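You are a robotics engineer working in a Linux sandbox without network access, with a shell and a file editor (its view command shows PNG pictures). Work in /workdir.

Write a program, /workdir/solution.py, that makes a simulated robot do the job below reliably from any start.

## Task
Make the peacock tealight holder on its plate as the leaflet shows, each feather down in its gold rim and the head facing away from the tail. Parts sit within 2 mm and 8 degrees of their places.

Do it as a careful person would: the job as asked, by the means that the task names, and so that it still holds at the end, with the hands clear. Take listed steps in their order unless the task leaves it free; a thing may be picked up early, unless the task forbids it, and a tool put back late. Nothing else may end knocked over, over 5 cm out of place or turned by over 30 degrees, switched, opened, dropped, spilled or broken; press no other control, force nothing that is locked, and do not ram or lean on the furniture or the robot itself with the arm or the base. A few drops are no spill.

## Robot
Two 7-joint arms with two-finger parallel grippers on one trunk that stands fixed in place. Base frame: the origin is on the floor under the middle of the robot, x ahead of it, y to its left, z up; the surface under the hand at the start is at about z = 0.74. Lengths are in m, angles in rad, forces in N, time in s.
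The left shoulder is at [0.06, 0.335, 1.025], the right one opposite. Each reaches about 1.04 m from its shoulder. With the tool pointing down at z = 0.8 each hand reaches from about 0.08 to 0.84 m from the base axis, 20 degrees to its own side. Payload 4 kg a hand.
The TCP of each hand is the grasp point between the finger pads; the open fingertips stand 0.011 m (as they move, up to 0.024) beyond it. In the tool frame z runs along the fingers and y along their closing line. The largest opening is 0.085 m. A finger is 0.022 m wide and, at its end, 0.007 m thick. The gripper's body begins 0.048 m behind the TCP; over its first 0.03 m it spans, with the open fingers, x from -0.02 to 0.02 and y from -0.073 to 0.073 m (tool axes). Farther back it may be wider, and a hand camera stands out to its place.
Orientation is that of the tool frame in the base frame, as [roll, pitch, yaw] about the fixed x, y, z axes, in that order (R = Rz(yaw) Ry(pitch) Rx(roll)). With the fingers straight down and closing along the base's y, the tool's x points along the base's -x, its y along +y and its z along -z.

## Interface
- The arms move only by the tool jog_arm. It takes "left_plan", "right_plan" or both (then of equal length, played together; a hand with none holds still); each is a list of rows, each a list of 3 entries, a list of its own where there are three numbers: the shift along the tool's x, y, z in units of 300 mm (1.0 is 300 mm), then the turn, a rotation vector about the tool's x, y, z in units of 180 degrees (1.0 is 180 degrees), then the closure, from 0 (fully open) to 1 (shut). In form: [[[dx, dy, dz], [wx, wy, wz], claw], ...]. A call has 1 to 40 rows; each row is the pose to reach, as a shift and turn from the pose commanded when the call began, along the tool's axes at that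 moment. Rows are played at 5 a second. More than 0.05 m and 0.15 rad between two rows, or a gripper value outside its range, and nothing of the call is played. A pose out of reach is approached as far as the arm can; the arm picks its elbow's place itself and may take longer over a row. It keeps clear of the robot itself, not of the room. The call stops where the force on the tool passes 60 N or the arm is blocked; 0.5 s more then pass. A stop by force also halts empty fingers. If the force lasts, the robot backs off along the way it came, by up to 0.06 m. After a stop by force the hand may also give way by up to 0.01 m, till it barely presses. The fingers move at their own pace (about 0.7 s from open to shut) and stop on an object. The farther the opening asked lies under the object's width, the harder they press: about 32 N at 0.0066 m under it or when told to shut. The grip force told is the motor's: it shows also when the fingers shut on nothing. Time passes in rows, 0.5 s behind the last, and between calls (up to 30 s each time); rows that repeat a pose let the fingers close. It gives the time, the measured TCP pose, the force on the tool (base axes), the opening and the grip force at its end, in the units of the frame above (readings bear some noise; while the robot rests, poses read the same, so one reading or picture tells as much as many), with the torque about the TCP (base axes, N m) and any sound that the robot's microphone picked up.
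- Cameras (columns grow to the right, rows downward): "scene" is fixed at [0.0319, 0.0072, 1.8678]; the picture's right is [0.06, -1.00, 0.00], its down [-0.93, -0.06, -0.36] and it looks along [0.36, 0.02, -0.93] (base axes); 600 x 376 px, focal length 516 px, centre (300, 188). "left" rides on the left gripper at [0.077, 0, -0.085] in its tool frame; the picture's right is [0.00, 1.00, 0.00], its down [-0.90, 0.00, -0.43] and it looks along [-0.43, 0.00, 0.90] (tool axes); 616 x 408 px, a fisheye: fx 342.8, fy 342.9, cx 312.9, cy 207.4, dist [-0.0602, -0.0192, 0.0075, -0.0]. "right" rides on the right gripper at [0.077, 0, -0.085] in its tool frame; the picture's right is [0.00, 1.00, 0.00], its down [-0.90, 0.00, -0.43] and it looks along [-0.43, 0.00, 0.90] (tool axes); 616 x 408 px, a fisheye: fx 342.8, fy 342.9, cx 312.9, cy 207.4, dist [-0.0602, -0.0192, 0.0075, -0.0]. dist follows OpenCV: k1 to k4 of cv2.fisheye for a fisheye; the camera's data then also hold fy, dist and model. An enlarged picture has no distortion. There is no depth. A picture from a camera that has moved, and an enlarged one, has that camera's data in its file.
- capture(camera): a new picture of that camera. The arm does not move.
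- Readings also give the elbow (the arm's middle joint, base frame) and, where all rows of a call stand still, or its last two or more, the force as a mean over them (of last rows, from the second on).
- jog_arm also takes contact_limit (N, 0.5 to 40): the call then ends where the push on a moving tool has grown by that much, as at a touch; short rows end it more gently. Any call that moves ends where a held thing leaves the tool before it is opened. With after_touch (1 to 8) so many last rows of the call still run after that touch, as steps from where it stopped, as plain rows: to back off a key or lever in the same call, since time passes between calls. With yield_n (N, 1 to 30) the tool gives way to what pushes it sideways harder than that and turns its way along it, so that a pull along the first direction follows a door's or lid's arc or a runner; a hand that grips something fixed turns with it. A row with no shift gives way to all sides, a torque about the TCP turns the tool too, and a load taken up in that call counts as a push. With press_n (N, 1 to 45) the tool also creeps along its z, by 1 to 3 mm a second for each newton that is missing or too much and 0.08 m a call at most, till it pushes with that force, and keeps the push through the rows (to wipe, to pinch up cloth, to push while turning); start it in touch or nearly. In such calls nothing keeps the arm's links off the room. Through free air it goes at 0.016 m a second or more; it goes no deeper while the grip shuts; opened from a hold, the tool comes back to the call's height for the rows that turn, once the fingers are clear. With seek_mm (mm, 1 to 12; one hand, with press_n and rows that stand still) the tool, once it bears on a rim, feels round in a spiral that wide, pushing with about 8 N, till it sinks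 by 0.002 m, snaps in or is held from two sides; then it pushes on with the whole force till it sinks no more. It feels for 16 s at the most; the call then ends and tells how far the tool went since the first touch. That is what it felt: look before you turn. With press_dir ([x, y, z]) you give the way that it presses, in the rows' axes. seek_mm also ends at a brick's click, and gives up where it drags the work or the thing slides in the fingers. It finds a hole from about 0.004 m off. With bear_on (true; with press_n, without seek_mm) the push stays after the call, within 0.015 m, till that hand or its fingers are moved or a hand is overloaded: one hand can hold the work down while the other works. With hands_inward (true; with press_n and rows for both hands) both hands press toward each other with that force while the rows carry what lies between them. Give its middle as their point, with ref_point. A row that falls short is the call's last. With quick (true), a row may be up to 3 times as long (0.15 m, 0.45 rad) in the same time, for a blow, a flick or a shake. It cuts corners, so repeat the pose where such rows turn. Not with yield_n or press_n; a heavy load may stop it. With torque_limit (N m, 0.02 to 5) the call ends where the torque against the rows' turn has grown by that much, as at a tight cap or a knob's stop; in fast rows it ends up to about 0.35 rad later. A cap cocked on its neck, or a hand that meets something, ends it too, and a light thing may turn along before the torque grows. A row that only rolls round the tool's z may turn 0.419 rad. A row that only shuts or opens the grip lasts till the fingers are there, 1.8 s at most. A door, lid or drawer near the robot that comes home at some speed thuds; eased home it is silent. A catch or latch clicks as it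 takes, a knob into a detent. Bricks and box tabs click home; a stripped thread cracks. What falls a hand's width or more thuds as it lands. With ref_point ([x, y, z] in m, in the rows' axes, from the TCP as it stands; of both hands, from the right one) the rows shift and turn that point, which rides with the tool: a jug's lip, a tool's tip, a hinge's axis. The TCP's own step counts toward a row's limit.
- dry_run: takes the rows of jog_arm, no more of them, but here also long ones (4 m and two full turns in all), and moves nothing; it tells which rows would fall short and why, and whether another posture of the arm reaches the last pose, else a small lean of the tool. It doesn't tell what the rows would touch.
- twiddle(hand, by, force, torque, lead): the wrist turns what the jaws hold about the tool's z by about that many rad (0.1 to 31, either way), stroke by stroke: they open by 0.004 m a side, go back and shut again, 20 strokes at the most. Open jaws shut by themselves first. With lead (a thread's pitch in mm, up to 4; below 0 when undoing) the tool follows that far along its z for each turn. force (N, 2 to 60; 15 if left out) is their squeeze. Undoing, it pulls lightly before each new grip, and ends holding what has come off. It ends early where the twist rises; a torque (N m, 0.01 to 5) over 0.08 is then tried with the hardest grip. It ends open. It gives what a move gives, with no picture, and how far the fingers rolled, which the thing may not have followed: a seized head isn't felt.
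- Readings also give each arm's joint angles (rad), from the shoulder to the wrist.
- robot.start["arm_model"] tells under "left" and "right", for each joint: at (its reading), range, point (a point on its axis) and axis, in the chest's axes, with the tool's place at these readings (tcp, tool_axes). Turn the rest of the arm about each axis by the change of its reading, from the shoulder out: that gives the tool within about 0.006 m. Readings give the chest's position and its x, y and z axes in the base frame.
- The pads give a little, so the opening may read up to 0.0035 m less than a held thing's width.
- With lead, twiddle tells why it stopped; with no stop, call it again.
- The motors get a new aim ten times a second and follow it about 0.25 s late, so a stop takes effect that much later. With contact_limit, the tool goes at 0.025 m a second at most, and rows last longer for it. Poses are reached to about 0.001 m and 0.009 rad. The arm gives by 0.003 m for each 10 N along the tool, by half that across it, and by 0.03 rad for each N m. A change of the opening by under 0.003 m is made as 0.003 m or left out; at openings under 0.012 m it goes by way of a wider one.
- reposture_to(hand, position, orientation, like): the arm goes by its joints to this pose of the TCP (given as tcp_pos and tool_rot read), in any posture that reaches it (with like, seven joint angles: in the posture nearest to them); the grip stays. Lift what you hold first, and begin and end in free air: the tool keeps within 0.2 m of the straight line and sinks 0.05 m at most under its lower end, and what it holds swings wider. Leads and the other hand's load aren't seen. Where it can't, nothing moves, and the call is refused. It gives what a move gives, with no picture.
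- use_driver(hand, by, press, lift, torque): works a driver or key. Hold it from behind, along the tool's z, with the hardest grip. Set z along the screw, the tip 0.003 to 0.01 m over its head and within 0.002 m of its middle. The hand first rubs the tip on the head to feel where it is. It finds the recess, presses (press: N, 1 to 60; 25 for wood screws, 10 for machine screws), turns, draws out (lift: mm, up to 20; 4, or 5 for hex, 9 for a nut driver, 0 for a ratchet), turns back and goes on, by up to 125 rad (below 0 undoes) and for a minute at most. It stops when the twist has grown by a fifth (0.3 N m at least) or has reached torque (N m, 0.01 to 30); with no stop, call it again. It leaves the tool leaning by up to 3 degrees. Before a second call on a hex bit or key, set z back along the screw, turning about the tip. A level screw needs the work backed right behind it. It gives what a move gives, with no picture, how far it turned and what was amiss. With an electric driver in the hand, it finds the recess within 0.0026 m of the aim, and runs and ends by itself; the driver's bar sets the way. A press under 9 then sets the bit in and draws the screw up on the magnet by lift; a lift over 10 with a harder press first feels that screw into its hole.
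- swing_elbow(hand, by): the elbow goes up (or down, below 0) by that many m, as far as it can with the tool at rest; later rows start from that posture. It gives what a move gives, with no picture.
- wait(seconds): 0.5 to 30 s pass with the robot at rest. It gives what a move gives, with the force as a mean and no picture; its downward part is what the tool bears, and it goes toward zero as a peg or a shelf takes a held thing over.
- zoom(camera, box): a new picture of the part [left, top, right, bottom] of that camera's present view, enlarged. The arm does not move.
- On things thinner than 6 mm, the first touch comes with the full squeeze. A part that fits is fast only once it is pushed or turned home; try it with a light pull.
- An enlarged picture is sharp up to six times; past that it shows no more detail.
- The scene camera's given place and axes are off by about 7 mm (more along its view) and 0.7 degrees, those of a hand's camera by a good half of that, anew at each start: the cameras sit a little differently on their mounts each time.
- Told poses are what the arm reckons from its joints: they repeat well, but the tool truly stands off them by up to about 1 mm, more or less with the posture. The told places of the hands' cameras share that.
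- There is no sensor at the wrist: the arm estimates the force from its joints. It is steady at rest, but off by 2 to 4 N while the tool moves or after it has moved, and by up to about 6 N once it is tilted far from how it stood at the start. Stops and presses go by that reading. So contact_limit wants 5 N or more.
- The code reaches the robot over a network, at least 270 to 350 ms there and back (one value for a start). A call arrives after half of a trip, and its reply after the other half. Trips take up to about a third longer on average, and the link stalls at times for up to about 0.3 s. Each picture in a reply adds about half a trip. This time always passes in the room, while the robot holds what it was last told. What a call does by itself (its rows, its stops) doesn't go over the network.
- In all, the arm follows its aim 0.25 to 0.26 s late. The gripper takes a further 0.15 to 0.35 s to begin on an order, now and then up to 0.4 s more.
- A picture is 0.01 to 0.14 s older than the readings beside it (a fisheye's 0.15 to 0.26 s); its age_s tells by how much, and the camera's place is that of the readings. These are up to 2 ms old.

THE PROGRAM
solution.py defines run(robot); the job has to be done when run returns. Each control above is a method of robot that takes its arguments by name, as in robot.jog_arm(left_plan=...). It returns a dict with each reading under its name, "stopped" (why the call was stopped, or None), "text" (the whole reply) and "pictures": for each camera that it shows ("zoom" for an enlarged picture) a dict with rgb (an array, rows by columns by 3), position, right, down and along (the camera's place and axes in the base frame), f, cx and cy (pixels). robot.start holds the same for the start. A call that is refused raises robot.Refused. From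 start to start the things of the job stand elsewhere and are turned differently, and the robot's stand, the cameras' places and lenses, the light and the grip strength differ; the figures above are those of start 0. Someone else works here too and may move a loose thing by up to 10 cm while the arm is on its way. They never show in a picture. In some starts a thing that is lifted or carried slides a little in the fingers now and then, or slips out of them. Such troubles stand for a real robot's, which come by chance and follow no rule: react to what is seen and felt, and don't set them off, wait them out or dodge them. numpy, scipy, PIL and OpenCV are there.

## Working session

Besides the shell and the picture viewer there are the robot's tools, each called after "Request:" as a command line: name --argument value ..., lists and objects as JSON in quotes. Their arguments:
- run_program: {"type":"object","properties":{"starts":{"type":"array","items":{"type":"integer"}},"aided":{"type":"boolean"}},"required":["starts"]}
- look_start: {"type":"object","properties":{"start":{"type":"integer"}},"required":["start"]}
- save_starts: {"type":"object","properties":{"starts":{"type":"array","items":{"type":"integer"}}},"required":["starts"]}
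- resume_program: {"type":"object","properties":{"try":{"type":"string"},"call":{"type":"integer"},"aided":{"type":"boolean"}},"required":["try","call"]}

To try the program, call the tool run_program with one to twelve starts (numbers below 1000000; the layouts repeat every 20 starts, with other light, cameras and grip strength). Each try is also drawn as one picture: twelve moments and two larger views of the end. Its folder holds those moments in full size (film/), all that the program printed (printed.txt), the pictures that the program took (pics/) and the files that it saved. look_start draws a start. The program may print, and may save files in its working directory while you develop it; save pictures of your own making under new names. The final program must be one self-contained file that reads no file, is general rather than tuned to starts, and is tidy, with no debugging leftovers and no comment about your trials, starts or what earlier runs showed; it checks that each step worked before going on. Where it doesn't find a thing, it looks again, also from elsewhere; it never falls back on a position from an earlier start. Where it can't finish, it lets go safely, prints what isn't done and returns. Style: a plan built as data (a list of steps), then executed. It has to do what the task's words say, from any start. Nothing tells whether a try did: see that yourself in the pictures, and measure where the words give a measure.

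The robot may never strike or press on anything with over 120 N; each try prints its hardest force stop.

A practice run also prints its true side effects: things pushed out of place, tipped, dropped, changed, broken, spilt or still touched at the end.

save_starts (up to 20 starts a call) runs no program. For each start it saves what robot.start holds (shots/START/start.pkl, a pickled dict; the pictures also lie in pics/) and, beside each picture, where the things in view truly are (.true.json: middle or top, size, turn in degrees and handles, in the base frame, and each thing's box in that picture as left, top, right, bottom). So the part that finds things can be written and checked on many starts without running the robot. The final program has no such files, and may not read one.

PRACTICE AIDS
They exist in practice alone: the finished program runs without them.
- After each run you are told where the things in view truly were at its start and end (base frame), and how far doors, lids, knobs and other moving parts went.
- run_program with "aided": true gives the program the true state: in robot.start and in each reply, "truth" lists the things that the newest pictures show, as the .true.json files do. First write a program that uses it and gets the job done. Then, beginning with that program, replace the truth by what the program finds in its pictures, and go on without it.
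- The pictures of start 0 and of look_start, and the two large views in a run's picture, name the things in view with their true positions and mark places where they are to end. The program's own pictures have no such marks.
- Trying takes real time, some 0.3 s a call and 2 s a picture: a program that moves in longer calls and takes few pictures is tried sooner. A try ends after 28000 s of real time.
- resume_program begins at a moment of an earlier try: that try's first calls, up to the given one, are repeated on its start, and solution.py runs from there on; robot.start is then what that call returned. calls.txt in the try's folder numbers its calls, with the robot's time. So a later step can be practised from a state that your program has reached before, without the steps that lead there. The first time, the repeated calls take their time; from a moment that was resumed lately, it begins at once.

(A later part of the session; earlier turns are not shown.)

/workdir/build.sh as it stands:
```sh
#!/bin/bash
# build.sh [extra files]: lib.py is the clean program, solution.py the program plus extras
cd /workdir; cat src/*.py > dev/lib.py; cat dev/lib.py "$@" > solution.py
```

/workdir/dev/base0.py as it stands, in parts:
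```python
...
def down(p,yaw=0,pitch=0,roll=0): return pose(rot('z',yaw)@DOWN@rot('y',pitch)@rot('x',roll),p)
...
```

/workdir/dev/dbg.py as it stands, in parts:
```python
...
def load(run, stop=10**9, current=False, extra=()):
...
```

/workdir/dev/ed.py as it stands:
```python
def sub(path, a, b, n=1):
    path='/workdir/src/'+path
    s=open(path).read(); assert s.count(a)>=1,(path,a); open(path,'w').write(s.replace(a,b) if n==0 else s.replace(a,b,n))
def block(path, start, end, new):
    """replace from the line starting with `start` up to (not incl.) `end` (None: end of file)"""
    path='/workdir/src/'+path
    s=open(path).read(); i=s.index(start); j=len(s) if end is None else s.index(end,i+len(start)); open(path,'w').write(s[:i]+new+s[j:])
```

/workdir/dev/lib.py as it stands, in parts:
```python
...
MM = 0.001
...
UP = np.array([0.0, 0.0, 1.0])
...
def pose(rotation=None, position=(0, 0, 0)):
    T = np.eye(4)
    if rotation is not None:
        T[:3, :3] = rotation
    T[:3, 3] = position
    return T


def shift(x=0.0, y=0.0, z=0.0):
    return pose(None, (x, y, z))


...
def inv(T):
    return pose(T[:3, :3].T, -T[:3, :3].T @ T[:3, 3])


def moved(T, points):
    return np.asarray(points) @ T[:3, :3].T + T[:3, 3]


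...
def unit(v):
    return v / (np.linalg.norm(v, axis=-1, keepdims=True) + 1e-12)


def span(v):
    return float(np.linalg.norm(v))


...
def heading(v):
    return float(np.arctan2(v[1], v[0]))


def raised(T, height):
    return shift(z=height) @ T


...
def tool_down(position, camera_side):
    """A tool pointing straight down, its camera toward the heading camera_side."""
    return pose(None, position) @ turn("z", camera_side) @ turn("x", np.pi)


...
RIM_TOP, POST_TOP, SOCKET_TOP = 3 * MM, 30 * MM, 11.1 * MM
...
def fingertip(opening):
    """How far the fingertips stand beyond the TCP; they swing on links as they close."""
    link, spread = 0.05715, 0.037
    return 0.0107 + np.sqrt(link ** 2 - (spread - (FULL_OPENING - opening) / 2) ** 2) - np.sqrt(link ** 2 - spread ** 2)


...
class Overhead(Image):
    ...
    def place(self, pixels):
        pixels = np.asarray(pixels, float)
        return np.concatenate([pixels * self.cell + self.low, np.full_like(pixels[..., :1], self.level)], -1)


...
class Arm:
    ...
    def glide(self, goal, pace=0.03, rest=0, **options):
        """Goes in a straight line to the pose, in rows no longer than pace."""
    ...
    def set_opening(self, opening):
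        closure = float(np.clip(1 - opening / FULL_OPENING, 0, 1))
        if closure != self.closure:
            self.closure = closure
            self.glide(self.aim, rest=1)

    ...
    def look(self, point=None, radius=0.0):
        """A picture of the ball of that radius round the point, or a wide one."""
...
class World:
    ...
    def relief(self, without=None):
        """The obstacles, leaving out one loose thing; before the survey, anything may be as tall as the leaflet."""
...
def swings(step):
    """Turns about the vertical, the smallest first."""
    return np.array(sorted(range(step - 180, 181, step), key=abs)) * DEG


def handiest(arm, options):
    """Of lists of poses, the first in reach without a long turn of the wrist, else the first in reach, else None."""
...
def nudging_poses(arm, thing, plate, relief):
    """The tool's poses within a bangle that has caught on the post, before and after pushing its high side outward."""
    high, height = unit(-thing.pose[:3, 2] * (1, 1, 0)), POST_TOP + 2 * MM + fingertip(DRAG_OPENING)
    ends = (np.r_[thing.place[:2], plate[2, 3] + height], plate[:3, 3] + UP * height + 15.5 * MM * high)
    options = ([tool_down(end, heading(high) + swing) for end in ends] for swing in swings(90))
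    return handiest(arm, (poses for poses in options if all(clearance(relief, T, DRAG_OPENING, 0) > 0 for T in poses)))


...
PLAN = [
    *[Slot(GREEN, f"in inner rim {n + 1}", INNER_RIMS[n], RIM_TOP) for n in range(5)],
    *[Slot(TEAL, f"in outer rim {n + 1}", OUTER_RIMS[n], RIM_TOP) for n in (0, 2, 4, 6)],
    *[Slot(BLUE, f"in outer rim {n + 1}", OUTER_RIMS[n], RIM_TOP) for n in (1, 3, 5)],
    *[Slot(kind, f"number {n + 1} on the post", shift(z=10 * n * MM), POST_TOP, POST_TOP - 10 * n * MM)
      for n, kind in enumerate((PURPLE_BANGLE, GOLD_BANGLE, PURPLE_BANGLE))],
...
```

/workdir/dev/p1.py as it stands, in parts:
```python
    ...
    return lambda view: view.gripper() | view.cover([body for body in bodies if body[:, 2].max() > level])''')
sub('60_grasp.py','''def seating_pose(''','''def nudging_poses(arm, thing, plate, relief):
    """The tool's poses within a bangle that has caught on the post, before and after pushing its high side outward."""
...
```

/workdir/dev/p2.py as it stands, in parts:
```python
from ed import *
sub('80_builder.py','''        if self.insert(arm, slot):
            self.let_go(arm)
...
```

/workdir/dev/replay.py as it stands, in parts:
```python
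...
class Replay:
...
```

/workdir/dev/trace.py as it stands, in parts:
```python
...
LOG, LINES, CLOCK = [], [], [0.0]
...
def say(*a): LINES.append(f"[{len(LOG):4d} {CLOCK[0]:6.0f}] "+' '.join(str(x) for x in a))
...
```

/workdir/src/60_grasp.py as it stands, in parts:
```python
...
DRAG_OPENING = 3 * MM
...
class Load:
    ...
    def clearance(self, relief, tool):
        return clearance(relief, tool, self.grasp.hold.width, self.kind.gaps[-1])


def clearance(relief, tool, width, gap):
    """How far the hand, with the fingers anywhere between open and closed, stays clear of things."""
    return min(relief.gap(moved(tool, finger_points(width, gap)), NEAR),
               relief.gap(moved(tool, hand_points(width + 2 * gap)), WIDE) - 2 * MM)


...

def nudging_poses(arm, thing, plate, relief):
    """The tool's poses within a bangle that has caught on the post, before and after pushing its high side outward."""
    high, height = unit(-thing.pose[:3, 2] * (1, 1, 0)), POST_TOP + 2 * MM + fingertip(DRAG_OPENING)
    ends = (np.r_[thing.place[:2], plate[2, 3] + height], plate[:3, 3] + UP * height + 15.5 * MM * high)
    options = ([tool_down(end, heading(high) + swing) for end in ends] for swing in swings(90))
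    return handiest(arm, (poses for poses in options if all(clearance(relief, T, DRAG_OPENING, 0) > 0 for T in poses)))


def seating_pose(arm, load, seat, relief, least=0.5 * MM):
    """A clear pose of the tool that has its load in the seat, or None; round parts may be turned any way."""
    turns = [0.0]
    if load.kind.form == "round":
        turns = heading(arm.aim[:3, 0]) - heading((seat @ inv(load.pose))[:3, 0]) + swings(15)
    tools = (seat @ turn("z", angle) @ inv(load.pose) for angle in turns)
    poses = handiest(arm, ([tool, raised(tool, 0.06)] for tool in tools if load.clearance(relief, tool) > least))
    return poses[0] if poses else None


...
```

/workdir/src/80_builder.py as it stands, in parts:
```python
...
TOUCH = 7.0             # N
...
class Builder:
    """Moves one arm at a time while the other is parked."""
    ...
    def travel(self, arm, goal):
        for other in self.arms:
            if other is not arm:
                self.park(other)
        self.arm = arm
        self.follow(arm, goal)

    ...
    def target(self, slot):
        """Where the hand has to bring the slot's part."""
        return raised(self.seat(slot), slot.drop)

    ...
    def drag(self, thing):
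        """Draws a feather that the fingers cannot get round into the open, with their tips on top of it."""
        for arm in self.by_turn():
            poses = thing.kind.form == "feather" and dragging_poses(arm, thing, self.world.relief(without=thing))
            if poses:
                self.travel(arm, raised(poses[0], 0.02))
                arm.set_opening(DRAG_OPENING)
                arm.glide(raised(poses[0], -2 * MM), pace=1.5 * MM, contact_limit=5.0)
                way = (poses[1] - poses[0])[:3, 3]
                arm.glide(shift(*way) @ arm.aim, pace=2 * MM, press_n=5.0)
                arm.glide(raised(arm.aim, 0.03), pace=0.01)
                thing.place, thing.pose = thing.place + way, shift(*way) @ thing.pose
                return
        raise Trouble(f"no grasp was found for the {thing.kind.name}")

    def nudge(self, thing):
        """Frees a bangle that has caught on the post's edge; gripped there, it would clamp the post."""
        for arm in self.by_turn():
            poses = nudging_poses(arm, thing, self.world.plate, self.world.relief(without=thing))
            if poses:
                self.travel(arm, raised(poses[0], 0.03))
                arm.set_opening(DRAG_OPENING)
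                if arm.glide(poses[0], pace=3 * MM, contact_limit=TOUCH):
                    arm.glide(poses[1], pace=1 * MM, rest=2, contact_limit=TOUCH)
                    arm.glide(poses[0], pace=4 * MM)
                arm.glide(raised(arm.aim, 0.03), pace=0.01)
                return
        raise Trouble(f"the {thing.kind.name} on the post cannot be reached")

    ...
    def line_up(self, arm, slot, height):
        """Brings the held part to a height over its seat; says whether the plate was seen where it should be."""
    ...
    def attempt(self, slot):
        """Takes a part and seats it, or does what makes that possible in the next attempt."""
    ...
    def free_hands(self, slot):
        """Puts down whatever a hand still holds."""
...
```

```bash
cd /workdir; for r in 017_start1 017_start2 017_start11; do echo == $r; grep -v "^      " runs/$r/trace.txt | grep -v "examine.*-> \(purple\|gold\)\|calibrate\|survey\|line_up True\|attempt ====\|choose_grasp\|pick opening" | awk '!/track_plate True/ || /d\[ *-?[1-9]/ || /d\[ *-?[0-9.]+ +-?[1-9]/' | grep -v "measure_load s\(1.00\|0.[789]\)" | sed 's/  */ /g; s/ on the post//' | cut -c1-165; done
```

```text
== 017_start1
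[ 44 165] examine right peacock head [ 388.8 -450.2 758. ] s0.80 n4 -> peacock head [ 392.8 -452.3 750.9 0. -0. 128. ] s0.81 n1 mid [ 390.9 -449.8 791.6] TRUE peacoc
[ 57 185] measure_load s0.67 d[-0.1 -0.7] yaw-0.0 mid [ 2.9 -0.7 13.8] TRUE purple silk [ 1.6 0.7 13.8] yaw57 tilt14 
[ 61 193] track_plate True s0.97/361 d[-1. 0.2 0. -0. -0. 0.1] 
[ 65 198] insert True off [ 0.4 0.1 0.5 0.1 -0.2 1.4] force [ 2.6 -0.6 0. ] 
[ 72 207] inspect purple bangle number 1: False [ 0.1 -0. 21.3 2.6 -17.8 1.4] 0.93 0.92 0.94 0.93 0.93 0.44 TRUE purple silk [ 0.3 -0.5 26.1] yaw146 tilt17 
[ 76 213] inspect purple bangle number 1: False [ 0.2 -0.1 21.2 3.1 -17.4 -1.1] 0.92 0.92 0.93 0.93 0.94 0.43 TRUE purple silk [ 0.1 -0.8 26.1] yaw146 tilt17 
[ 82 234] nudge purple bangle [ 394.1 -174.3 784.1 3.1 -17.4 -1.2] s0.94 n1 
[ 87 240] track_plate True s0.98/674 d[ 2.9 -0.2 -0. -0. 0. 0. ] 
[ 87 240] inspect purple bangle number 1: True [ 1. 0.1 -0. 0. 0. -0.5] 0.87 0.87 0.86 0.85 0.85 0.51 TRUE purple silk [1.2 0.5 5.1] yaw148 tilt0 
[ 115 290] insert True off [ 0.1 -0.6 1. 0. -0.3 3.1] force [-0.5 -0.5 2.8] 
[ 122 300] inspect gold bangle number 2: False [ -0. 0.2 10.5 -1.1 -18.6 -3.7] 0.87 0.87 0.88 0.87 0.87 0.57 TRUE purple silk [ 0.3 1.1 -4.9] yaw148 tilt0 
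[ 126 306] inspect gold bangle number 2: False [ 0.3 -0.1 10.5 -2.5 -17. -4.9] 0.78 0.80 0.80 0.81 0.80 0.53 TRUE purple silk [ 0.5 0.8 -4.9] yaw148 tilt0 
[ 132 327] nudge gold bangle [ 397.8 -174.9 783.3 -2.5 -17. -5. ] s0.81 n1 
[ 137 335] track_plate True s0.98/655 d[ 4.2 -0.5 -0. 0. 0. -0. ] 
[ 137 335] inspect gold bangle number 2: False [ 0.4 -0.1 10.5 -4.8 -15.7 2.5] 0.82 0.83 0.84 0.86 0.86 0.54 TRUE purple silk [ 0.3 0.3 -4.9] yaw148 tilt0 
[ 143 352] nudge gold bangle [ 402.1 -175.4 783.4 -4.8 -15.7 2.4] s0.86 n1 
[ 148 359] track_plate True s0.67/663 d[ 1.8 -0.1 -0. 0. 0. 0. ] 
[ 148 359] inspect gold bangle number 2: True [ 1. -0.6 -0. -0. -0. 1. ] 0.82 0.80 0.81 0.81 0.81 0.30 TRUE gold silk ba [ 0.5 -0.6 5.1] yaw-11 tilt0 
[ 169 393] insert True off [ 0.5 0.1 0.1 0.2 -0.2 4.8] force [ 1.6 -1.1 0.2] 
[ 176 404] inspect purple bangle number 3: True [ 0.6 -0.3 -0. -0. -0. 1.2] 0.92 0.77 0.78 0.90 0.90 0.52 TRUE purple silk [ 0.8 -0.7 5.1] yaw151 tilt0 
[ 183 424] examine right candle cup [ 341.3 -380.6 757.9] s0.80 n7 -> candle cup [ 337.7 -376.2 750.9 -0. 0. -3.6] s0.97 n1 mid [ 337.7 -376.2 761.6] TRUE candle cup
[ 194 444] track_plate True s1.00/326 d[-1.4 0.4 -0. -0. 0. 0. ] 
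[ 198 450] insert True off [ 0.8 0.3 0.5 0.2 -0.3 -9.1] force [-0.9 -0.9 1.2] 
[ 205 460] inspect candle cup in the post: True [ 0.7 0.1 0. -0. -0. 9.9] 0.94 0.98 0.90 0.45 0.88 0.88 TRUE candle cup [ 1.9 0.2 10.5] yaw-124 tilt0 
[ 211 468] examine right tealight [ 585. -436.9 747. ] s0.80 n4 -> tealight [ 579. -435.4 739.9 -0. 0. -3. ] s0.84 n1 mid [ 579. -435.4 747.9] TRUE tealight [ 580. -
[ 215 476] pick TROUBLE the tealight is no longer where it was
[ 215 476] attempt TROUBLE the tealight is no longer where it was
[ 221 483] examine right tealight [ 579. -435.4 739.9 -0. 0. -3. ] s0.84 n1 -> tealight [ 579.4 -435.8 739.9 -0. 0. 6.4] s0.88 n1 mid [ 579.4 -435.8 748.4] TRUE teal
[ 243 516] STOPPED jog_arm stopped in row 9 (right hand): the force on the tool changed by as much as was asked; the commanded pose now lies on the row's line, as fa
[ 244 516] insert True off [-0.5 -0.5 -0. 0. -0.2 7.4] force [-1.1 0.8 1.2] 
[ 251 526] inspect tealight in the cup: True [ 0.1 -0.9 1. -0.4 1.4 -2. ] 0.81 0.97 0.79 0.97 0.97 0.96 TRUE tealight [-0.1 -0.3 8.2] yaw-164 tilt0 
[ 256 534] examine right peacock head [ 392.8 -452.3 750.9 0. -0. 128. ] s0.81 n5 -> peacock head [ 393.2 -452.5 750.9 0. -0. 127.9] s0.82 n1 mid [ 391.3 -450.1 792.
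[ 275 566] insert True off [-0.3 -0.1 -0. -0.2 0. 0.2] force [-1. -0.4 -0.5] 
[ 282 577] inspect peacock head in its socket: True [-0.1 -0.6 0. 0. 0. 2.5] 0.59 0.52 0.64 0.63 0.64 0.63 TRUE peacock head [ 2.8 0.1 40.1] yaw-269 tilt0 
[ 285 589] track_plate True s0.99/601 d[ 2. 0.3 -0. -0. -0. -0. ] 
[ 285 589] refind_plate [ 402. -175.7 762.9 -0. -0. -0. ] 
[ 289 596] review 6 
== 017_start2
[ 43 175] examine right peacock head [ 583.5 -438.2 747. ] s0.80 n1 -> peacock head [ 550.9 -386.2 739.7 -0. -0. -33.4] s0.70 n1 mid [ 553.5 -387.9 779.8] TRUE peaco
[ 55 193] measure_load s0.64 d[ 0.8 -0. ] yaw-0.0 mid [ 0.5 -0. 16.9] TRUE purple silk [-0.7 -1. 16.4] yaw-164 tilt0 
[ 59 199] measure_load s0.68 d[ 0. -0.1] yaw-0.0 mid [ 0.5 -0.1 16.9] TRUE purple silk [-0.9 -1.1 16.4] yaw-164 tilt0 
[ 59 199] track_plate True s0.99/263 d[ 2.1 1.1 -0. 0. 0. -0.1] 
[ 65 205] insert True off [ 0.9 0.7 0.4 0.4 0.1 -2.1] force [0. 1. 2.6] 
[ 72 215] inspect purple bangle number 1: True [-0.2 -0.5 -0. -0. 0. -0.5] 0.80 0.78 0.78 0.78 0.77 0.45 TRUE purple silk [-1.3 -0.5 5.3] yaw-87 tilt0 
[ 84 236] measure_load s0.62 d[-0. 0.4] yaw-0.0 mid [ 0.2 0.4 17.1] TRUE gold silk ba [-0.9 -1.4 16.5] yaw-47 tilt0 
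[ 88 242] measure_load s0.64 d[0.1 0.1] yaw0.0 mid [ 0.3 0.5 17.1] TRUE gold silk ba [-0.5 -0.9 15.9] yaw-47 tilt0 
[ 90 245] measure_load s0.69 d[0.1 0.1] yaw-0.0 mid [ 0.3 0.5 17.1] TRUE gold silk ba [-0.6 -1.3 16.5] yaw-47 tilt0 
[ 92 247] measure_load s0.65 d[0.1 0.1] yaw-0.0 mid [ 0.2 0.5 17.1] TRUE gold silk ba [-0.7 -1.4 15.9] yaw-47 tilt0 
[ 92 247] insert True off [-0.2 0.1 0.1 0. -0.3 6.7] force [0.2 0.3 1.2] 
[ 99 256] inspect gold bangle number 2: False [ 0. -0.2 10.8 -3.3 -19. 4.4] 0.92 0.91 0.90 0.92 0.91 0.65 TRUE purple silk [-1.3 -0.6 -4.7] yaw-87 tilt0 
[ 103 263] inspect gold bangle number 2: False [ 0. -0.1 10.9 -2.7 -19.4 1.3] 0.89 0.91 0.90 0.91 0.91 0.66 TRUE purple silk [-1.3 -0.4 -4.7] yaw-87 tilt0 
[ 109 283] nudge gold bangle [496.3 -24.7 783.5 -2.7 -19.4 1.4] s0.91 n1 
[ 114 289] track_plate True s1.00/621 d[ 3.5 -0.8 0. -0. 0. 0.2] 
[ 114 289] inspect gold bangle number 2: False [ 0.2 -0.1 11. -3.4 -17.8 3.1] 0.89 0.88 0.89 0.89 0.89 0.60 TRUE purple silk [-1.8 -0.6 -4.7] yaw-87 tilt0 
[ 120 306] nudge gold bangle [500. -25.5 783.6 -3.4 -17.8 3.4] s0.89 n1 
[ 125 312] track_plate True s0.74/616 d[ 3.2 0.6 -0. 0. 0. -0.2] 
[ 125 312] inspect gold bangle number 2: False [ 0.1 -0.3 10.1 -1.3 -16.1 -0.9] 0.88 0.86 0.88 0.87 0.87 0.58 TRUE purple silk [-2. -1.2 -4.7] yaw-87 tilt0 
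[ 131 328] nudge gold bangle [503.2 -25. 782.8 -1.3 -16.1 -0.9] s0.88 n1 
[ 136 334] track_plate True s0.67/608 d[ 2.9 1.6 -0. 0. 0. -0.2] 
[ 136 334] inspect gold bangle number 2: False [ -0.2 -1. 9. 0.7 -16.7 -0.1] 0.77 0.78 0.76 0.75 0.76 0.52 TRUE purple silk [-1.9 -1.8 -4.7] yaw-87 tilt0 
[ 142 351] nudge gold bangle [505.8 -24.2 781.7 0.7 -16.7 -0.2] s0.78 n1 
[ 147 357] track_plate True s0.99/658 d[ 0.5 -1.4 0. -0. -0. -0. ] 
[ 147 357] inspect gold bangle number 2: True [ 1.2 -0. 0. -0. -0. 0.2] 0.76 0.78 0.78 0.78 0.79 0.29 TRUE gold silk ba [-0.5 -0.4 5.3] yaw34 tilt0 
[ 157 377] examine right tealight [ 289.1 -187.5 746.7] s0.80 n1 -> None 
[ 172 399] insert True off [ 0.4 -0. 0.8 0.3 -0.4 -1.5] force [-0.4 -0.4 2.3] 
[ 179 408] inspect purple bangle number 3: True [ 0.1 -0.3 -0. 0. 0. -0.1] 0.94 0.87 0.82 0.83 0.83 0.68 TRUE purple silk [-0.9 -0.7 5.4] yaw91 tilt0 
[ 184 413] examine right candle cup [ 515. -230.1 757.7] s0.80 n6 -> candle cup [ 507.9 -234.9 750.7 -0. 0. 13.2] s0.98 n1 mid [ 507.9 -234.9 760.6] TRUE candle cup 
[ 189 419] examine right tealight [ 575.3 -240.3 757.7] s0.80 n1 -> tealight [ 570.9 -240.8 750.7 0. -0. 0.7] s0.85 n1 mid [ 570.9 -240.8 759.4] TRUE tealight [ 570.
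[ 208 446] insert True off [ 0. -0.2 0.6 0. 0.3 12.9] force [-1.3 -0.3 2.4] 
[ 215 456] inspect candle cup in the post: True [ 0.4 -0.4 0. 0. -0. -3.8] 0.97 0.97 0.96 0.96 0.96 0.97 TRUE candle cup [-1.1 -0.6 10.7] yaw178 tilt0 
[ 220 461] examine right tealight [ 570.9 -240.8 750.7 0. -0. 0.7] s0.85 n1 -> tealight [ 572. -240.8 749.8 2. -4.8 6.3] s0.75 n1 mid [ 571.4 -241.1 757.7] TRUE teal
[ 227 474] measure_load s0.58 d[-0.2 0.7] yaw0.0 mid [-0.4 0.7 23.2] TRUE tealight [ 0.4 -1.3 21.8] yaw-259 tilt0 
[ 230 478] measure_load s0.64 d[-0.3 -0.3] yaw0.0 mid [-0.6 -0.3 23.2] TRUE tealight [ 0.9 -1.8 22.2] yaw-258 tilt5 
[ 232 480] measure_load s0.69 d[-0.5 -0.3] yaw0.0 mid [-0.8 -0.3 23.2] TRUE tealight [ 0.5 -1.9 21.9] yaw-258 tilt5 
[ 234 482] measure_load s0.67 d[-0.5 -0.3] yaw0.0 mid [-0.8 -0.3 23.2] TRUE tealight [ 0.5 -2. 22.1] yaw-258 tilt5 
[ 236 485] insert True off [-0. 0.5 0.4 0. -0.4 16.4] force [-1.3 0.8 2.8] 
[ 243 495] inspect tealight in the cup: True [-0.1 0.5 0. 0. -0. -5.2] 0.71 1.00 0.91 0.92 0.92 0.92 TRUE tealight [-1.3 0.6 8.4] yaw-123 tilt0 
[ 248 501] examine right peacock head [ 550.9 -386.2 739.7 -0. -0. -33.4] s0.70 n6 -> peacock head [ 551. -386. 739.7 -0. -0. -32.9] s0.64 n1 mid [ 553.6 -387.7 779.
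[ 263 536] insert True off [ 0.1 -0.6 0.2 -0.1 0. 0.1] force [-0.8 0.4 0.8] 
[ 270 546] inspect peacock head in its socket: True [ 0.3 -0.2 -0. -0. -0. -0.8] 0.57 0.63 0.65 0.64 0.64 0.64 TRUE peacock head [ 5.9 -0.2 40.4] yaw-271 tilt0 
[ 273 558] track_plate True s0.98/609 d[ 2.2 -0.5 -0. -0. 0. -0.2] 
[ 273 558] refind_plate [506.2 -24.5 762.7 -0. 0. -0.2] 
[ 277 563] review 6 
== 017_start11
[ 57 183] insert True off [-0.5 0.3 0.4 -0.1 -0. 4.6] force [0.4 1.1 2.2] 
[ 64 193] inspect purple bangle number 1: False [ 0.2 0.5 21.3 -14.2 -12.1 -2. ] 0.95 0.95 0.96 0.96 0.96 0.78 TRUE purple silk [-0.4 2.6 25.5] yaw-111 tilt19 
[ 68 200] inspect purple bangle number 1: False [ 0.2 0.5 21.3 -14.1 -12.2 -2.1] 0.95 0.96 0.96 0.96 0.95 0.78 TRUE purple silk [-0.2 2.8 25.5] yaw-111 tilt19 
[ 74 221] nudge purple bangle [444.5 -75.3 784.8 -14.1 -12.2 -2.1] s0.96 n1 
[ 79 228] track_plate True s0.90/643 d[ 1.6 -1.2 -0. -0. 0. 0.3] 
[ 79 228] inspect purple bangle number 1: True [ 0.4 -0.5 -0. 0. 0. 0.1] 0.89 0.89 0.90 0.90 0.90 0.50 TRUE purple silk [0.1 0. 4.5] yaw-105 tilt0 
[ 96 263] track_plate True s0.96/246 d[ 0.9 1. -0. 0. 0. -0.1] 
[ 102 269] insert True off [-0.3 0.1 0.4 -0.3 0.3 0.4] force [-0.3 1.7 1.3] 
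[ 109 279] inspect gold bangle number 2: True [ 0.7 -1.1 -0. -0. 0. 0.4] 0.88 0.88 0.88 0.89 0.88 0.36 TRUE gold silk ba [-0.8 -0.9 4.5] yaw-82 tilt0 
[ 132 312] insert True off [ 0.3 0.7 0.7 0.1 0. -1.2] force [ 0.5 -0.3 1.9] 
[ 139 321] inspect purple bangle number 3: True [ 0.4 -0.2 -0. 0. -0. -0.1] 0.92 0.88 0.83 0.88 0.89 0.68 TRUE purple silk [-0.5 0.3 4.5] yaw82 tilt0 
[ 144 331] examine right gold bangle [ 328.8 -339.2 758.5] s0.80 n7 -> candle cup [ 329.6 -346.7 751.5 0. 0. 5.8] s0.97 n1 mid [ 329.6 -346.7 761.9] TRUE candle cup 
[ 158 355] insert True off [ 0.3 0.3 0.4 -0. -0.1 6.2] force [0.2 0.7 2.4] 
[ 165 365] inspect candle cup in the post: True [ 0.3 0.1 0. -0. 0. 4.7] 0.94 0.99 0.97 0.94 0.93 0.92 TRUE candle cup [-0.5 0.4 9.8] yaw-160 tilt0 
[ 170 371] examine right tealight [ 616.5 -341.7 747.5] s0.80 n3 -> None 
[ 175 377] examine right tealight [ 605.8 -334.8 747.5] s0.80 n1 -> tealight [ 596.3 -338.8 748. -17.3 26.9 -34.9] s0.90 n1 mid [ 600.5 -338.8 754.8] TRUE tealight [
[ 183 392] measure_load s0.66 d[0. 0.2] yaw0.0 mid [ 0.3 0.2 23.4] TRUE tealight [ 2.1 -0.2 22.9] yaw-127 tilt30 
[ 186 398] measure_load s0.65 d[0. 0.1] yaw-0.0 mid [ 0.3 0.3 23.4] TRUE tealight [ 1.7 0.4 22. ] yaw-132 tilt1 
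[ 188 400] measure_load s0.53 d[0. 0.1] yaw0.0 mid [ 0.3 0.3 23.4] TRUE tealight [ 1.7 0.5 21.7] yaw-132 tilt2 
[ 189 402] line_up TROUBLE the tealight has moved in the fingers
[ 189 402] insert TROUBLE the tealight has moved in the fingers
[ 189 402] attempt TROUBLE the tealight has moved in the fingers
[ 195 412] lay_down tealight [ 396.4 -264. 751.8 0.2 0.1 -63.6] s0.80 n2 
[ 201 419] examine right tealight [ 396.4 -264. 751.8 0.2 0.1 -63.6] s0.80 n2 -> tealight [ 395.6 -262.5 751.3 4.1 2.2 -65.6] s0.82 n1 mid [ 395.2 -263. 759.3] TRUE 
[ 204 429] pick TROUBLE the tealight is no longer where it was
[ 204 429] attempt TROUBLE the tealight is no longer where it was
[ 210 438] examine right tealight [ 211. -129.6 747.5] s0.80 n1 -> None 
[ 215 445] examine right tealight [177. 138.1 747. ] s0.80 n1 -> None 
[ 220 468] examine right tealight [ 395.6 -262.5 751.3 4.1 2.2 -65.6] s0.82 n1 -> tealight [ 394.9 -263.4 751.5 0. -0. -86.9] s0.73 n1 mid [ 394.9 -263.4 759.6] TRUE
[ 237 494] insert True off [ 0.1 -0.1 0.2 0.1 -0.1 -74.8] force [-0.8 1.1 3.4] 
[ 244 505] inspect tealight in the cup: True [ 0.5 1. 0.2 1.9 -0.5 -14.1] 0.81 0.99 0.68 0.90 0.90 0.89 TRUE tealight [-0.5 0.6 7.5] yaw15 tilt0 
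[ 249 512] examine right peacock head [ 574.1 -452.1 747.5] s0.80 n6 -> peacock head [ 569.1 -431.6 752.6 96.7 -17.7 10.6] s0.80 n1 mid [ 580.8 -470.3 749. ] TRUE pe
[ 258 532] insert False off [-183.5 354.5 17.2 96.6 -18.7 -170. ] force [-0.7 0.8 -0.4] 
[ 258 532] route right 4 legs 
[ 267 552] lay_down peacock head [ 389.8 -289.3 792.1] s0.80 n2 
[ 274 564] examine right peacock head [ 389.8 -289.3 792.1] s0.80 n2 -> peacock head [ 381.5 -286. 766. 99.5 -0.5 25.3] s0.76 n1 mid [ 401.4 -320.7 759.3] TRUE peaco
[ 283 592] REFUSED reposture_to it found no way there; nothing moved
[ 290 612] STOPPED jog_arm stopped in row 7 (right hand): the force on the tool changed by as much as was asked; the commanded pose now lies on the row's line, as fa
[ 296 618] track_plate True s0.87/45 d[-0.3 -3.3 0. 0. 0. -0. ] 
[ 303 626] STOPPED jog_arm stopped in row 6 (right hand): the force on the tool changed by as much as was asked; the commanded pose now lies on the row's line, as fa
[ 307 630] track_plate True s0.88/74 d[ 0.2 4. 0. -0. 0. 0.2] 
[ 309 633] measure_load s0.69 d[ 0. -0.1] yaw-0.0 mid [-14.4 3.7 9.7] TRUE peacock head [-13. 3.8 8.4] yaw17 tilt3 
[ 309 633] track_plate True s0.84/45 d[-0.1 -3.3 0. 0. 0. -0.1] 
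[ 316 641] STOPPED jog_arm stopped in row 6 (right hand): the force on the tool changed by as much as was asked; the commanded pose now lies on the row's line, as fa
[ 320 645] track_plate True s0.84/74 d[-0.4 3.5 -0. -0. 0. 0.5] 
[ 324 649] track_plate True s0.88/42 d[ 0.2 -2.9 0. 0. 0. -0.1] 
[ 327 654] STOPPED jog_arm stopped in row 7 (right hand): the force on the tool changed by as much as was asked; the commanded pose now lies on the row's line, as fa
[ 328 656] insert False off [ 0.7 0.3 30.8 0.3 0.3 0.3] force [-1. 0. 0.] 
[ 334 667] lay_down peacock head [ 468.3 -272. 751.7 0. 0.1 -179.7] s0.80 n2 
[ 342 678] examine right peacock head [ 468.3 -272. 751.7 0. 0.1 -179.7] s0.80 n2 -> peacock head [ 469.5 -271.7 751.5 0. -0. -164.3] s0.74 n1 mid [ 466.5 -272.5 791
[ 353 705] track_plate True s1.00/42 d[-0. 2.4 -0. -0. -0. 0.1] 
[ 357 712] insert True off [ 0.1 0.2 0. -0.2 -0.2 -0.4] force [-1.1 0.9 2.8] 
[ 364 722] track_plate False s0.53/201 d[-0.2 0.7 -0. 0. -0. 0.1] 
[ 367 734] track_plate True s0.93/632 d[ 2.5 -0.3 -0. -0. 0. 0.2] 
[ 367 734] refind_plate [446.5 -76.3 763.5 -0. 0. 0.2] 
[ 371 740] inspect peacock head in its socket: True [-0.6 -0.3 -0. 0. -0. -1.6] 0.65 0.68 0.73 0.72 0.72 0.72 TRUE peacock head [ 4.1 -0.8 39.5] yaw90 tilt0 
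[ 374 743] track_plate True s0.99/593 d[ 2.2 -0.4 -0. -0. 0. 0.2] 
[ 374 743] refind_plate [446.2 -76.4 763.5 -0. 0. 0.2] 
[ 378 748] review 6 
```

```bash
cd /workdir/dev; cat > r8.py <<'E'
import sys,re; from rec import *
from scipy.spatial.transform import Rotation as Ro
np.set_printoptions(precision=1,suppress=True)
for run in sys.argv[1:]:
    L=Replay(run).log; T=[l for l in open(f'/workdir/runs/{run}/trace.txt')]
    for j,l in enumerate(T):
        if 'insert True' not in l: continue
        n=next((m for m in T[j:j+8] if '] inspect' in m),'')
        if 'bangle' not in n: continue
        c=int(l[1:5]); k=L[c][1]; side='left' if 'left_plan' in k else 'right'; r=L[c-2][2]
        Rm=Ro.from_euler('xyz',r[side+'_tool_rot']).as_matrix()
        ts=r['truth']; ts=ts['things'] if isinstance(ts,dict) else ts
        pl=next(t for t in ts if 'plate' in t['name']); y=np.radians(pl['yaw']+90)
        P=Ro.from_euler('z',y).as_matrix()
        off=np.array(re.findall(r'-?\d+\.\d*',l.split('off')[1])[:3],float)
        v=np.array(re.findall(r'-?\d+\.\d*',n.split('[')[2].split(']')[0]),float) if n.count('[')>2 else np.zeros(6)
        low=Ro.from_euler('xyz',v[3:],degrees=True).as_matrix()[:,2]
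        print(run,c,side,'off(tool)',Rm.T@P@off,'HANG low side' if v[2]>3 else 'ok  rest',(Rm.T@P@low)[:2]*3 if v[2]>3 else (Rm.T@P@v[:3])[:2], 'F',r[side+'_wrist_force'])
E
python r8.py 017_start1 017_start2 017_start11
```

```text
017_start1 65 right off(tool) [ 0.1  0.4 -0.5] HANG low side [-0.1 -0.9] F [2.6, -0.6, 0.0]
017_start1 115 left off(tool) [ 0.6 -0.2 -1. ] HANG low side [0.1 0.9] F [-0.5, -0.5, 2.8]
017_start1 169 left off(tool) [ 0.5  0.2 -0.1] ok  rest [0.3 0.6] F [1.6, -1.1, 0.2]
017_start2 65 right off(tool) [ 0.9  0.7 -0.4] ok  rest [-0.5 -0. ] F [0.0, 1.0, 2.6]
017_start2 92 right off(tool) [ 0.1 -0.2 -0.1] HANG low side [-0. -1.] F [0.2, 0.3, 1.2]
017_start2 172 right off(tool) [-0.3  0.2 -0.8] ok  rest [-0.2 -0.2] F [-0.4, -0.4, 2.3]
017_start11 57 left off(tool) [ 0.3  0.5 -0.4] HANG low side [0.5 0.9] F [0.4, 1.1, 2.2]
017_start11 102 right off(tool) [-0.1 -0.3 -0.4] ok  rest [-0.6  1.2] F [-0.3, 1.7, 1.3]
017_start11 132 right off(tool) [ 0.8 -0.1 -0.7] ok  rest [0.  0.4] F [0.5, -0.3, 1.9]
```

```bash
cd /workdir/dev; cat > p3.py <<'E'
from ed import *
block('60_grasp.py','def nudging_poses(','def seating_pose(','''def nudging_poses(arm, thing, plate, relief):
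    """The tool's poses over the high side of a bangle that has caught on the post, and after pressing that side down."""
    top = moved(thing.pose, thing.kind.body)[:, 2].max() + 1 * MM
    high = unit(-thing.pose[:3, 2] * (1, 1, 0))
    ends = (np.r_[thing.place[:2], top] + 27 * MM * high, plate[:3, 3] + UP * (POST_TOP + 1.5 * MM) + 30 * MM * high)
    options = ([tool_down(end + UP * fingertip(DRAG_OPENING), heading(high) + swing) for end in ends] for swing in swings(45))
    return handiest(arm, (poses for poses in options if all(clearance(relief, T, DRAG_OPENING, 0) > 0 for T in poses)))


''')
sub('80_builder.py','''                self.travel(arm, raised(poses[0], 0.03))
                arm.set_opening(DRAG_OPENING)
                if arm.glide(poses[0], pace=3 * MM, contact_limit=TOUCH):
                    arm.glide(poses[1], pace=1 * MM, rest=2, contact_limit=TOUCH)
                    arm.glide(poses[0], pace=4 * MM)
''','''                self.travel(arm, raised(poses[0], 0.02))
                arm.set_opening(DRAG_OPENING)
                arm.glide(poses[0], pace=3 * MM, contact_limit=TOUCH)
                if not arm.glide(poses[1], pace=1 * MM, rest=1, contact_limit=TOUCH):
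                    arm.glide(shift(*poses[1][:2, 3] - arm.aim[:2, 3]) @ arm.aim, pace=1 * MM, rest=3, press_n=5.0)
''')
E
python p3.py; cat > exp2.py <<'E'
PLAN[:] = PLAN[12:15]
ATTEMPTS = 5
COUNT = [0]
_ins = Builder.insert
def ringtruth(b):
    r = LOG[-1][2]; ts = r['truth']; ts = ts['things'] if isinstance(ts, dict) else ts
    return [(round(t['centre'][2]*1000), t['tilt']) for t in ts if 'bangle' in t['name'] and span(np.array(t['centre'][:2])-b.world.plate[:2,3]) < 0.02]
def insert(self, arm, slot):
    v = (COUNT[0] + int(self.arms[0].robot.start['left_tcp_pos'][0]*1e4)) % 3; COUNT[0] += 1
    world = self.world
    tool = seating_pose(arm, arm.load, self.target(slot), world.relief(), -0.5 * MM)
    if tool is None: return False
    self.travel(arm, raised(tool, 25 * MM))
    self.line_up(arm, slot, 2 * MM)
    off = inv(arm.tcp)[:3,:3] @ ((arm.tcp @ arm.load.pose)[:3,3] - self.target(slot)[:3,3]) * 1000
    if v:
        arm.set_opening(60.5 * MM); arm.glide(arm.aim, rest=3)
        arm.look(self.target(slot)[:3,3], 0.06)
        say('EXP relaxed', arm.opening*1000, LOG[-2][2].get(arm.side+'_gripper_force'), ringtruth(self))
    if v == 1:
        arm.glide(raised(arm.aim, -8*MM), pace=1*MM, rest=1, contact_limit=TOUCH)
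        arm.look(self.target(slot)[:3,3], 0.06)
        say('EXP pushed', arm.force, ringtruth(self))
    arm.set_opening(68 * MM)
    arm.look(self.target(slot)[:3,3], 0.06)
    say('EXP variant', v, slot.where, 'off', off, ringtruth(self))
    return True
Builder.insert = insert
def execute(builder, plan):
    for slot in plan:
        for _ in range(ATTEMPTS):
            try: builder.attempt(slot)
            except Trouble as trouble:
                print(f"{slot}: {trouble}"); builder.free_hands(slot)
            if slot in builder.world.seated: break
        else: return
E
cd ..; ./build.sh dev/trace.py dev/exp2.py; python -c "import solution"
```

```text
(no output)
```

Request:
run_program --starts '[0,3,4,5]' --aided true

```text
start 0: the program ran to its end; ended at 332 s after 141 calls; force stops 0; side effects: none; picture: runs/018_start0/film.png
truly, at the start (base frame, m): peacock plate middle [0.412, 0.025, 0.772], turned -90.0 degrees; purple silk bangle middle [0.254, -0.163, 0.756], turned 89.0 degrees; gold silk bangle middle [0.373, -0.188, 0.756], turned -2.0 degrees; purple silk bangle middle [0.497, -0.361, 0.745], turned -144.0 degrees; candle cup middle [0.235, -0.047, 0.757], turned -100.0 degrees; tealight middle [0.533, -0.16, 0.759], turned -172.0 degrees; peacock head middle [0.405, -0.365, 0.78], turned 1.0 degrees; large teal feather middle [0.459, 0.187, 0.757], turned -48.0 degrees; large blue feather middle [0.538, 0.264, 0.757], turned 10.0 degrees; large teal feather middle [0.28, 0.414, 0.746], turned -98.0 degrees; large blue feather middle [0.232, 0.014, 0.749], turned 94.0 degrees; large teal feather middle [0.336, 0.409, 0.746], turned 32.0 degrees; large blue feather middle [0.305, 0.329, 0.757], turned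 123.0 degrees; large teal feather middle [0.347, 0.224, 0.757], turned 65.0 degrees; small green feather middle [0.255, 0.125, 0.757], turned -32.0 degrees; small green feather middle [0.223, 0.344, 0.746], turned -113.0 degrees
truly, at the end (base frame, m): peacock plate middle [0.412, 0.025, 0.772], turned -90.0 degrees; purple silk bangle middle [0.394, 0.025, 0.788], turned 88.0 degrees; gold silk bangle middle [0.395, 0.025, 0.778], turned -2.0 degrees; purple silk bangle middle [0.395, 0.026, 0.768], turned -143.0 degrees; candle cup middle [0.235, -0.047, 0.757], turned -100.0 degrees; tealight middle [0.533, -0.16, 0.759], turned -172.0 degrees; peacock head middle [0.405, -0.365, 0.78], turned 1.0 degrees; large teal feather middle [0.459, 0.187, 0.757], turned -48.0 degrees; large blue feather middle [0.538, 0.264, 0.757], turned 10.0 degrees; large teal feather middle [0.28, 0.414, 0.746], turned -98.0 degrees; large blue feather middle [0.232, 0.014, 0.749], turned 94.0 degrees; large teal feather middle [0.336, 0.409, 0.746], turned 32.0 degrees; large blue feather middle [0.305, 0.329, 0.757], turned 123.0 degrees; large teal feather middle [0.347, 0.224, 0.757], turned 65.0 degrees; small green feather middle [0.255, 0.125, 0.757], turned -32.0 degrees; small green feather middle [0.223, 0.344, 0.746], turned -113.0 degrees
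The peacock tealight holder is finished.
calls 141 sim 332 cpu 21 real 176

start 3: the program ran to its end; ended at 191 s after 59 calls; force stops 0; side effects: none; picture: runs/018_start3/film.png
truly, at the start (base frame, m): peacock plate middle [0.513, -0.075, 0.772], turned -90.0 degrees; purple silk bangle middle [0.382, -0.299, 0.756], turned 29.0 degrees; gold silk bangle middle [0.374, -0.408, 0.756], turned 34.0 degrees; purple silk bangle middle [0.495, -0.365, 0.756], turned -90.0 degrees; candle cup middle [0.48, -0.282, 0.761], turned -123.0 degrees; tealight middle [0.652, -0.355, 0.755], turned -32.0 degrees; peacock head middle [0.546, -0.459, 0.78], turned 104.0 degrees; large teal feather middle [0.617, 0.123, 0.757], turned 0.0 degrees; large blue feather middle [0.553, 0.166, 0.757], turned -78.0 degrees; large teal feather middle [0.376, 0.3, 0.746], turned -51.0 degrees; large blue feather middle [0.376, -0.1, 0.757], turned 87.0 degrees; large teal feather middle [0.586, 0.311, 0.746], turned -13.0 degrees; large blue feather middle [0.505, 0.319, 0.746], turned 134.0 degrees; large teal feather middle [0.352, 0.146, 0.757], turned 48.0 degrees; small green feather middle [0.322, 0.019, 0.746], turned -102.0 degrees; small green feather middle [0.415, 0.169, 0.757], turned -107.0 degrees
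truly, at the end (base frame, m): peacock plate middle [0.513, -0.075, 0.772], turned -90.0 degrees; purple silk bangle middle [0.382, -0.299, 0.756], turned 29.0 degrees; gold silk bangle middle [0.374, -0.408, 0.756], turned 34.0 degrees; purple silk bangle middle [0.495, -0.365, 0.756], turned -90.0 degrees; candle cup middle [0.48, -0.282, 0.761], turned -123.0 degrees; tealight middle [0.652, -0.355, 0.755], turned -32.0 degrees; peacock head middle [0.546, -0.459, 0.78], turned 104.0 degrees; large teal feather middle [0.617, 0.123, 0.757], turned 0.0 degrees; large blue feather middle [0.553, 0.166, 0.757], turned -78.0 degrees; large teal feather middle [0.376, 0.3, 0.746], turned -51.0 degrees; large blue feather middle [0.376, -0.1, 0.757], turned 87.0 degrees; large teal feather middle [0.586, 0.311, 0.746], turned -13.0 degrees; large blue feather middle [0.505, 0.319, 0.746], turned 134.0 degrees; large teal feather middle [0.352, 0.146, 0.757], turned 48.0 degrees; small green feather middle [0.322, 0.019, 0.746], turned -102.0 degrees; small green feather middle [0.415, 0.169, 0.757], turned -107.0 degrees
the survey: the mat was not found
the survey: the mat was not found
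the survey: the mat was not found
Not done: purple bangle number 1 on the post; gold bangle number 2 on the post; purple bangle number 3 on the post
calls 59 sim 191 cpu 6 real 79

start 4: the program ran to its end; ended at 403 s after 191 calls; force stops 0; side effects: none; picture: runs/018_start4/film.png
truly, at the start (base frame, m): peacock plate middle [0.463, -0.075, 0.772], turned -90.0 degrees; purple silk bangle middle [0.293, -0.157, 0.754], turned -177.0 degrees; gold silk bangle middle [0.296, -0.061, 0.756], turned 180.0 degrees; purple silk bangle middle [0.437, -0.471, 0.745], turned 114.0 degrees; candle cup middle [0.434, -0.286, 0.761], turned 87.0 degrees; tealight middle [0.525, -0.284, 0.759], turned -126.0 degrees; peacock head middle [0.537, -0.441, 0.78], turned -135.0 degrees; large teal feather middle [0.668, 0.168, 0.746], turned 137.0 degrees; large blue feather middle [0.544, 0.165, 0.757], turned 12.0 degrees; large teal feather middle [0.355, 0.289, 0.749], turned 168.0 degrees; large blue feather middle [0.454, 0.08, 0.757], turned 16.0 degrees; large teal feather middle [0.483, 0.288, 0.75], turned -43.0 degrees; large blue feather middle [0.404, 0.267, 0.757], turned 169.0 degrees; large teal feather middle [0.31, 0.082, 0.757], turned 3.0 degrees; small green feather middle [0.285, 0.196, 0.746], turned 53.0 degrees; small green feather middle [0.332, 0.166, 0.757], turned 19.0 degrees
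truly, at the end (base frame, m): peacock plate middle [0.463, -0.075, 0.772], turned -90.0 degrees; purple silk bangle middle [0.292, -0.157, 0.754], turned -177.0 degrees; gold silk bangle middle [0.445, -0.076, 0.778], turned -175.0 degrees; purple silk bangle middle [0.446, -0.075, 0.768], turned 118.0 degrees; candle cup middle [0.434, -0.286, 0.761], turned 87.0 degrees; tealight middle [0.525, -0.284, 0.759], turned -126.0 degrees; peacock head middle [0.537, -0.441, 0.78], turned -135.0 degrees; large teal feather middle [0.668, 0.168, 0.746], turned 137.0 degrees; large blue feather middle [0.544, 0.165, 0.757], turned 12.0 degrees; large teal feather middle [0.355, 0.289, 0.749], turned 168.0 degrees; large blue feather middle [0.454, 0.08, 0.757], turned 16.0 degrees; large teal feather middle [0.483, 0.288, 0.75], turned -43.0 degrees; large blue feather middle [0.404, 0.267, 0.757], turned 169.0 degrees; large teal feather middle [0.31, 0.082, 0.757], turned 3.0 degrees; small green feather middle [0.285, 0.196, 0.746], turned 53.0 degrees; small green feather middle [0.332, 0.166, 0.757], turned 19.0 degrees
gold bangle number 2 on the post: the gold bangle slipped out of the fingers
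gold bangle number 2 on the post: the gold bangle slipped out of the fingers
gold bangle number 2 on the post: the gold bangle slipped out of the fingers
Not done: gold bangle number 2 on the post; purple bangle number 3 on the post
calls 191 sim 403 cpu 29 real 225

start 5: the program ran to its end; ended at 352 s after 161 calls; force stops 0; side effects: none; picture: runs/018_start5/film.png
truly, at the start (base frame, m): peacock plate middle [0.513, -0.125, 0.772], turned -90.0 degrees; purple silk bangle middle [0.341, -0.324, 0.754], turned 34.0 degrees; gold silk bangle middle [0.386, -0.439, 0.756], turned 94.0 degrees; purple silk bangle middle [0.486, -0.455, 0.756], turned 93.0 degrees; candle cup middle [0.534, -0.31, 0.761], turned -84.0 degrees; tealight middle [0.602, -0.34, 0.759], turned -109.0 degrees; peacock head middle [0.515, -0.391, 0.791], turned -27.0 degrees; large teal feather middle [0.583, 0.055, 0.757], turned 123.0 degrees; large blue feather middle [0.734, 0.101, 0.746], turned 24.0 degrees; large teal feather middle [0.443, 0.272, 0.746], turned 13.0 degrees; large blue feather middle [0.628, 0.201, 0.757], turned 119.0 degrees; large teal feather middle [0.421, 0.197, 0.757], turned 148.0 degrees; large blue feather middle [0.587, 0.27, 0.746], turned -80.0 degrees; large teal feather middle [0.367, -0.011, 0.757], turned -175.0 degrees; small green feather middle [0.529, 0.078, 0.757], turned -41.0 degrees; small green feather middle [0.37, -0.09, 0.757], turned -132.0 degrees
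truly, at the end (base frame, m): peacock plate middle [0.513, -0.125, 0.772], turned -90.0 degrees; purple silk bangle middle [0.495, -0.124, 0.788], turned 34.0 degrees; gold silk bangle middle [0.495, -0.124, 0.778], turned 97.0 degrees; purple silk bangle middle [0.495, -0.124, 0.768], turned 94.0 degrees; candle cup middle [0.534, -0.31, 0.761], turned -84.0 degrees; tealight middle [0.602, -0.34, 0.759], turned -109.0 degrees; peacock head middle [0.515, -0.391, 0.791], turned -27.0 degrees; large teal feather middle [0.583, 0.055, 0.757], turned 123.0 degrees; large blue feather middle [0.734, 0.101, 0.746], turned 24.0 degrees; large teal feather middle [0.443, 0.272, 0.746], turned 13.0 degrees; large blue feather middle [0.628, 0.201, 0.757], turned 119.0 degrees; large teal feather middle [0.421, 0.197, 0.757], turned 148.0 degrees; large blue feather middle [0.587, 0.27, 0.746], turned -80.0 degrees; large teal feather middle [0.367, -0.011, 0.757], turned -175.0 degrees; small green feather middle [0.529, 0.078, 0.757], turned -41.0 degrees; small green feather middle [0.37, -0.09, 0.757], turned -132.0 degrees
The peacock tealight holder is finished.
calls 161 sim 352 cpu 23 real 196
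```

```bash
cd /workdir; for r in runs/018_*; do echo == $r; grep "EXP\|nudge\|inspect\|STOPPED\|TROUBLE" $r/trace.txt | grep -v "inspect.*True" | sed 's/  */ /g; s/ on the post//; s/TRUE.*//' | cut -c1-130; done
```

```text
== runs/018_start0
[ 66 213] EXP relaxed 59.8 0.1 [(768, 0)]
[ 68 217] EXP pushed [ 0.1 0.7 -2.4] [(768, 0)]
[ 70 219] EXP variant 1 number 1 off [-0.1 -0.1 -2.5] [(768, 0)]
[ 100 260] EXP relaxed 59.8 0.0 [(778, 0), (768, 0)]
[ 102 263] EXP variant 2 number 2 off [ 0.4 0.1 -2.5] [(778, 0), (768, 0)]
[ 133 317] EXP variant 0 number 3 off [-0.3 -0.4 -2.5] [(788, 0), (778, 0), (768, 0)]
== runs/018_start3
== runs/018_start4
[ 67 198] EXP relaxed 60.699999999999996 0.2 [(789, 18)]
[ 69 201] EXP pushed [ 1.3 -1.2 0.6] [(789, 18)]
[ 71 204] EXP variant 1 number 1 off [-0.1 -0.1 -1.9] [(789, 18)]
[ 78 212] inspect purple bangle number 1: False [ -0.2 -0.1 20.4 -7.6 -17.5 2.6] 0.93 0.93 0.92 0.92 0.92 0.46 
[ 82 218] inspect purple bangle number 1: False [ -0.3 -0.1 20.6 -7.5 -16.9 3.6] 0.95 0.95 0.95 0.95 0.95 0.46 
[ 87 233] nudge purple bangle [444.4 -75.4 784.1 -7.5 -16.9 3.6] s0.95 n1 
[ 106 264] STOPPED jog_arm stopped in row 3 (right hand): the held thing left the tool; the commanded pose is now the measured one
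[ 111 273] line_up TROUBLE the gold bangle slipped out of the fingers
[ 111 273] attempt TROUBLE the gold bangle slipped out of the fingers
[ 116 279] inspect gold bangle number 2: False NONE 0.00 0.00 0.00 0.00 0.02 0.16 
[ 135 307] STOPPED jog_arm stopped in row 3 (right hand): the held thing left the tool; the commanded pose is now the measured one
[ 135 307] pick TROUBLE the gold bangle slipped out of the fingers
[ 135 307] attempt TROUBLE the gold bangle slipped out of the fingers
[ 150 330] STOPPED jog_arm stopped in row 3 (right hand): the held thing left the tool; the commanded pose is now the measured one
[ 150 330] pick TROUBLE the gold bangle slipped out of the fingers
[ 150 330] attempt TROUBLE the gold bangle slipped out of the fingers
[ 174 361] EXP variant 0 number 2 off [ 0.5 -0. -1.6] [(789, 18), (768, 0)]
[ 181 369] inspect gold bangle number 2: False [ -0.3 -0.1 9.9 -16. -7.7 4.2] 0.92 0.92 0.92 0.94 0.92 0.52 
[ 185 375] inspect gold bangle number 2: False [ -0.3 0. 10.2 -16.5 -6.7 5.6] 0.93 0.93 0.91 0.91 0.94 0.62 
[ 190 390] nudge gold bangle [444.5 -75.3 783.6 -16.5 -6.7 5.6] s0.94 n1 
== runs/018_start5
[ 55 180] STOPPED jog_arm stopped in row 2 (right hand): the held thing left the tool; the commanded pose is now the measured one
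[ 67 196] EXP relaxed 60.5 0.0 [(768, 0)]
[ 69 198] EXP variant 2 number 1 off [ 0.1 0.4 -1.7] [(768, 0)]
[ 87 226] STOPPED jog_arm stopped in row 2 (right hand): the held thing left the tool; the commanded pose is now the measured one
[ 99 240] EXP variant 0 number 2 off [ 0.3 0.1 -2.2] [(789, 18), (768, 0)]
[ 106 250] inspect gold bangle number 2: False [ -0. -0.6 9.9 -1.7 -17.9 3.6] 0.94 0.93 0.95 0.95 0.94 0.64 
[ 110 256] inspect gold bangle number 2: False [ 0.2 -0.4 10.7 -0.3 -18. 3.2] 0.86 0.86 0.86 0.87 0.86 0.58 
[ 115 271] nudge gold bangle [ 495.7 -124.5 784.3 -0.3 -18. 3.2] s0.87 n1 
[ 148 328] EXP relaxed 60.5 0.0 [(788, 0), (778, 0), (768, 0)]
[ 150 331] EXP pushed [-1.4 -0.2 1.2] [(788, 4), (778, 1), (768, 0)]
[ 152 333] EXP variant 1 number 3 off [-0.1 0.3 -2. ] [(788, 0), (778, 0), (768, 0)]
```

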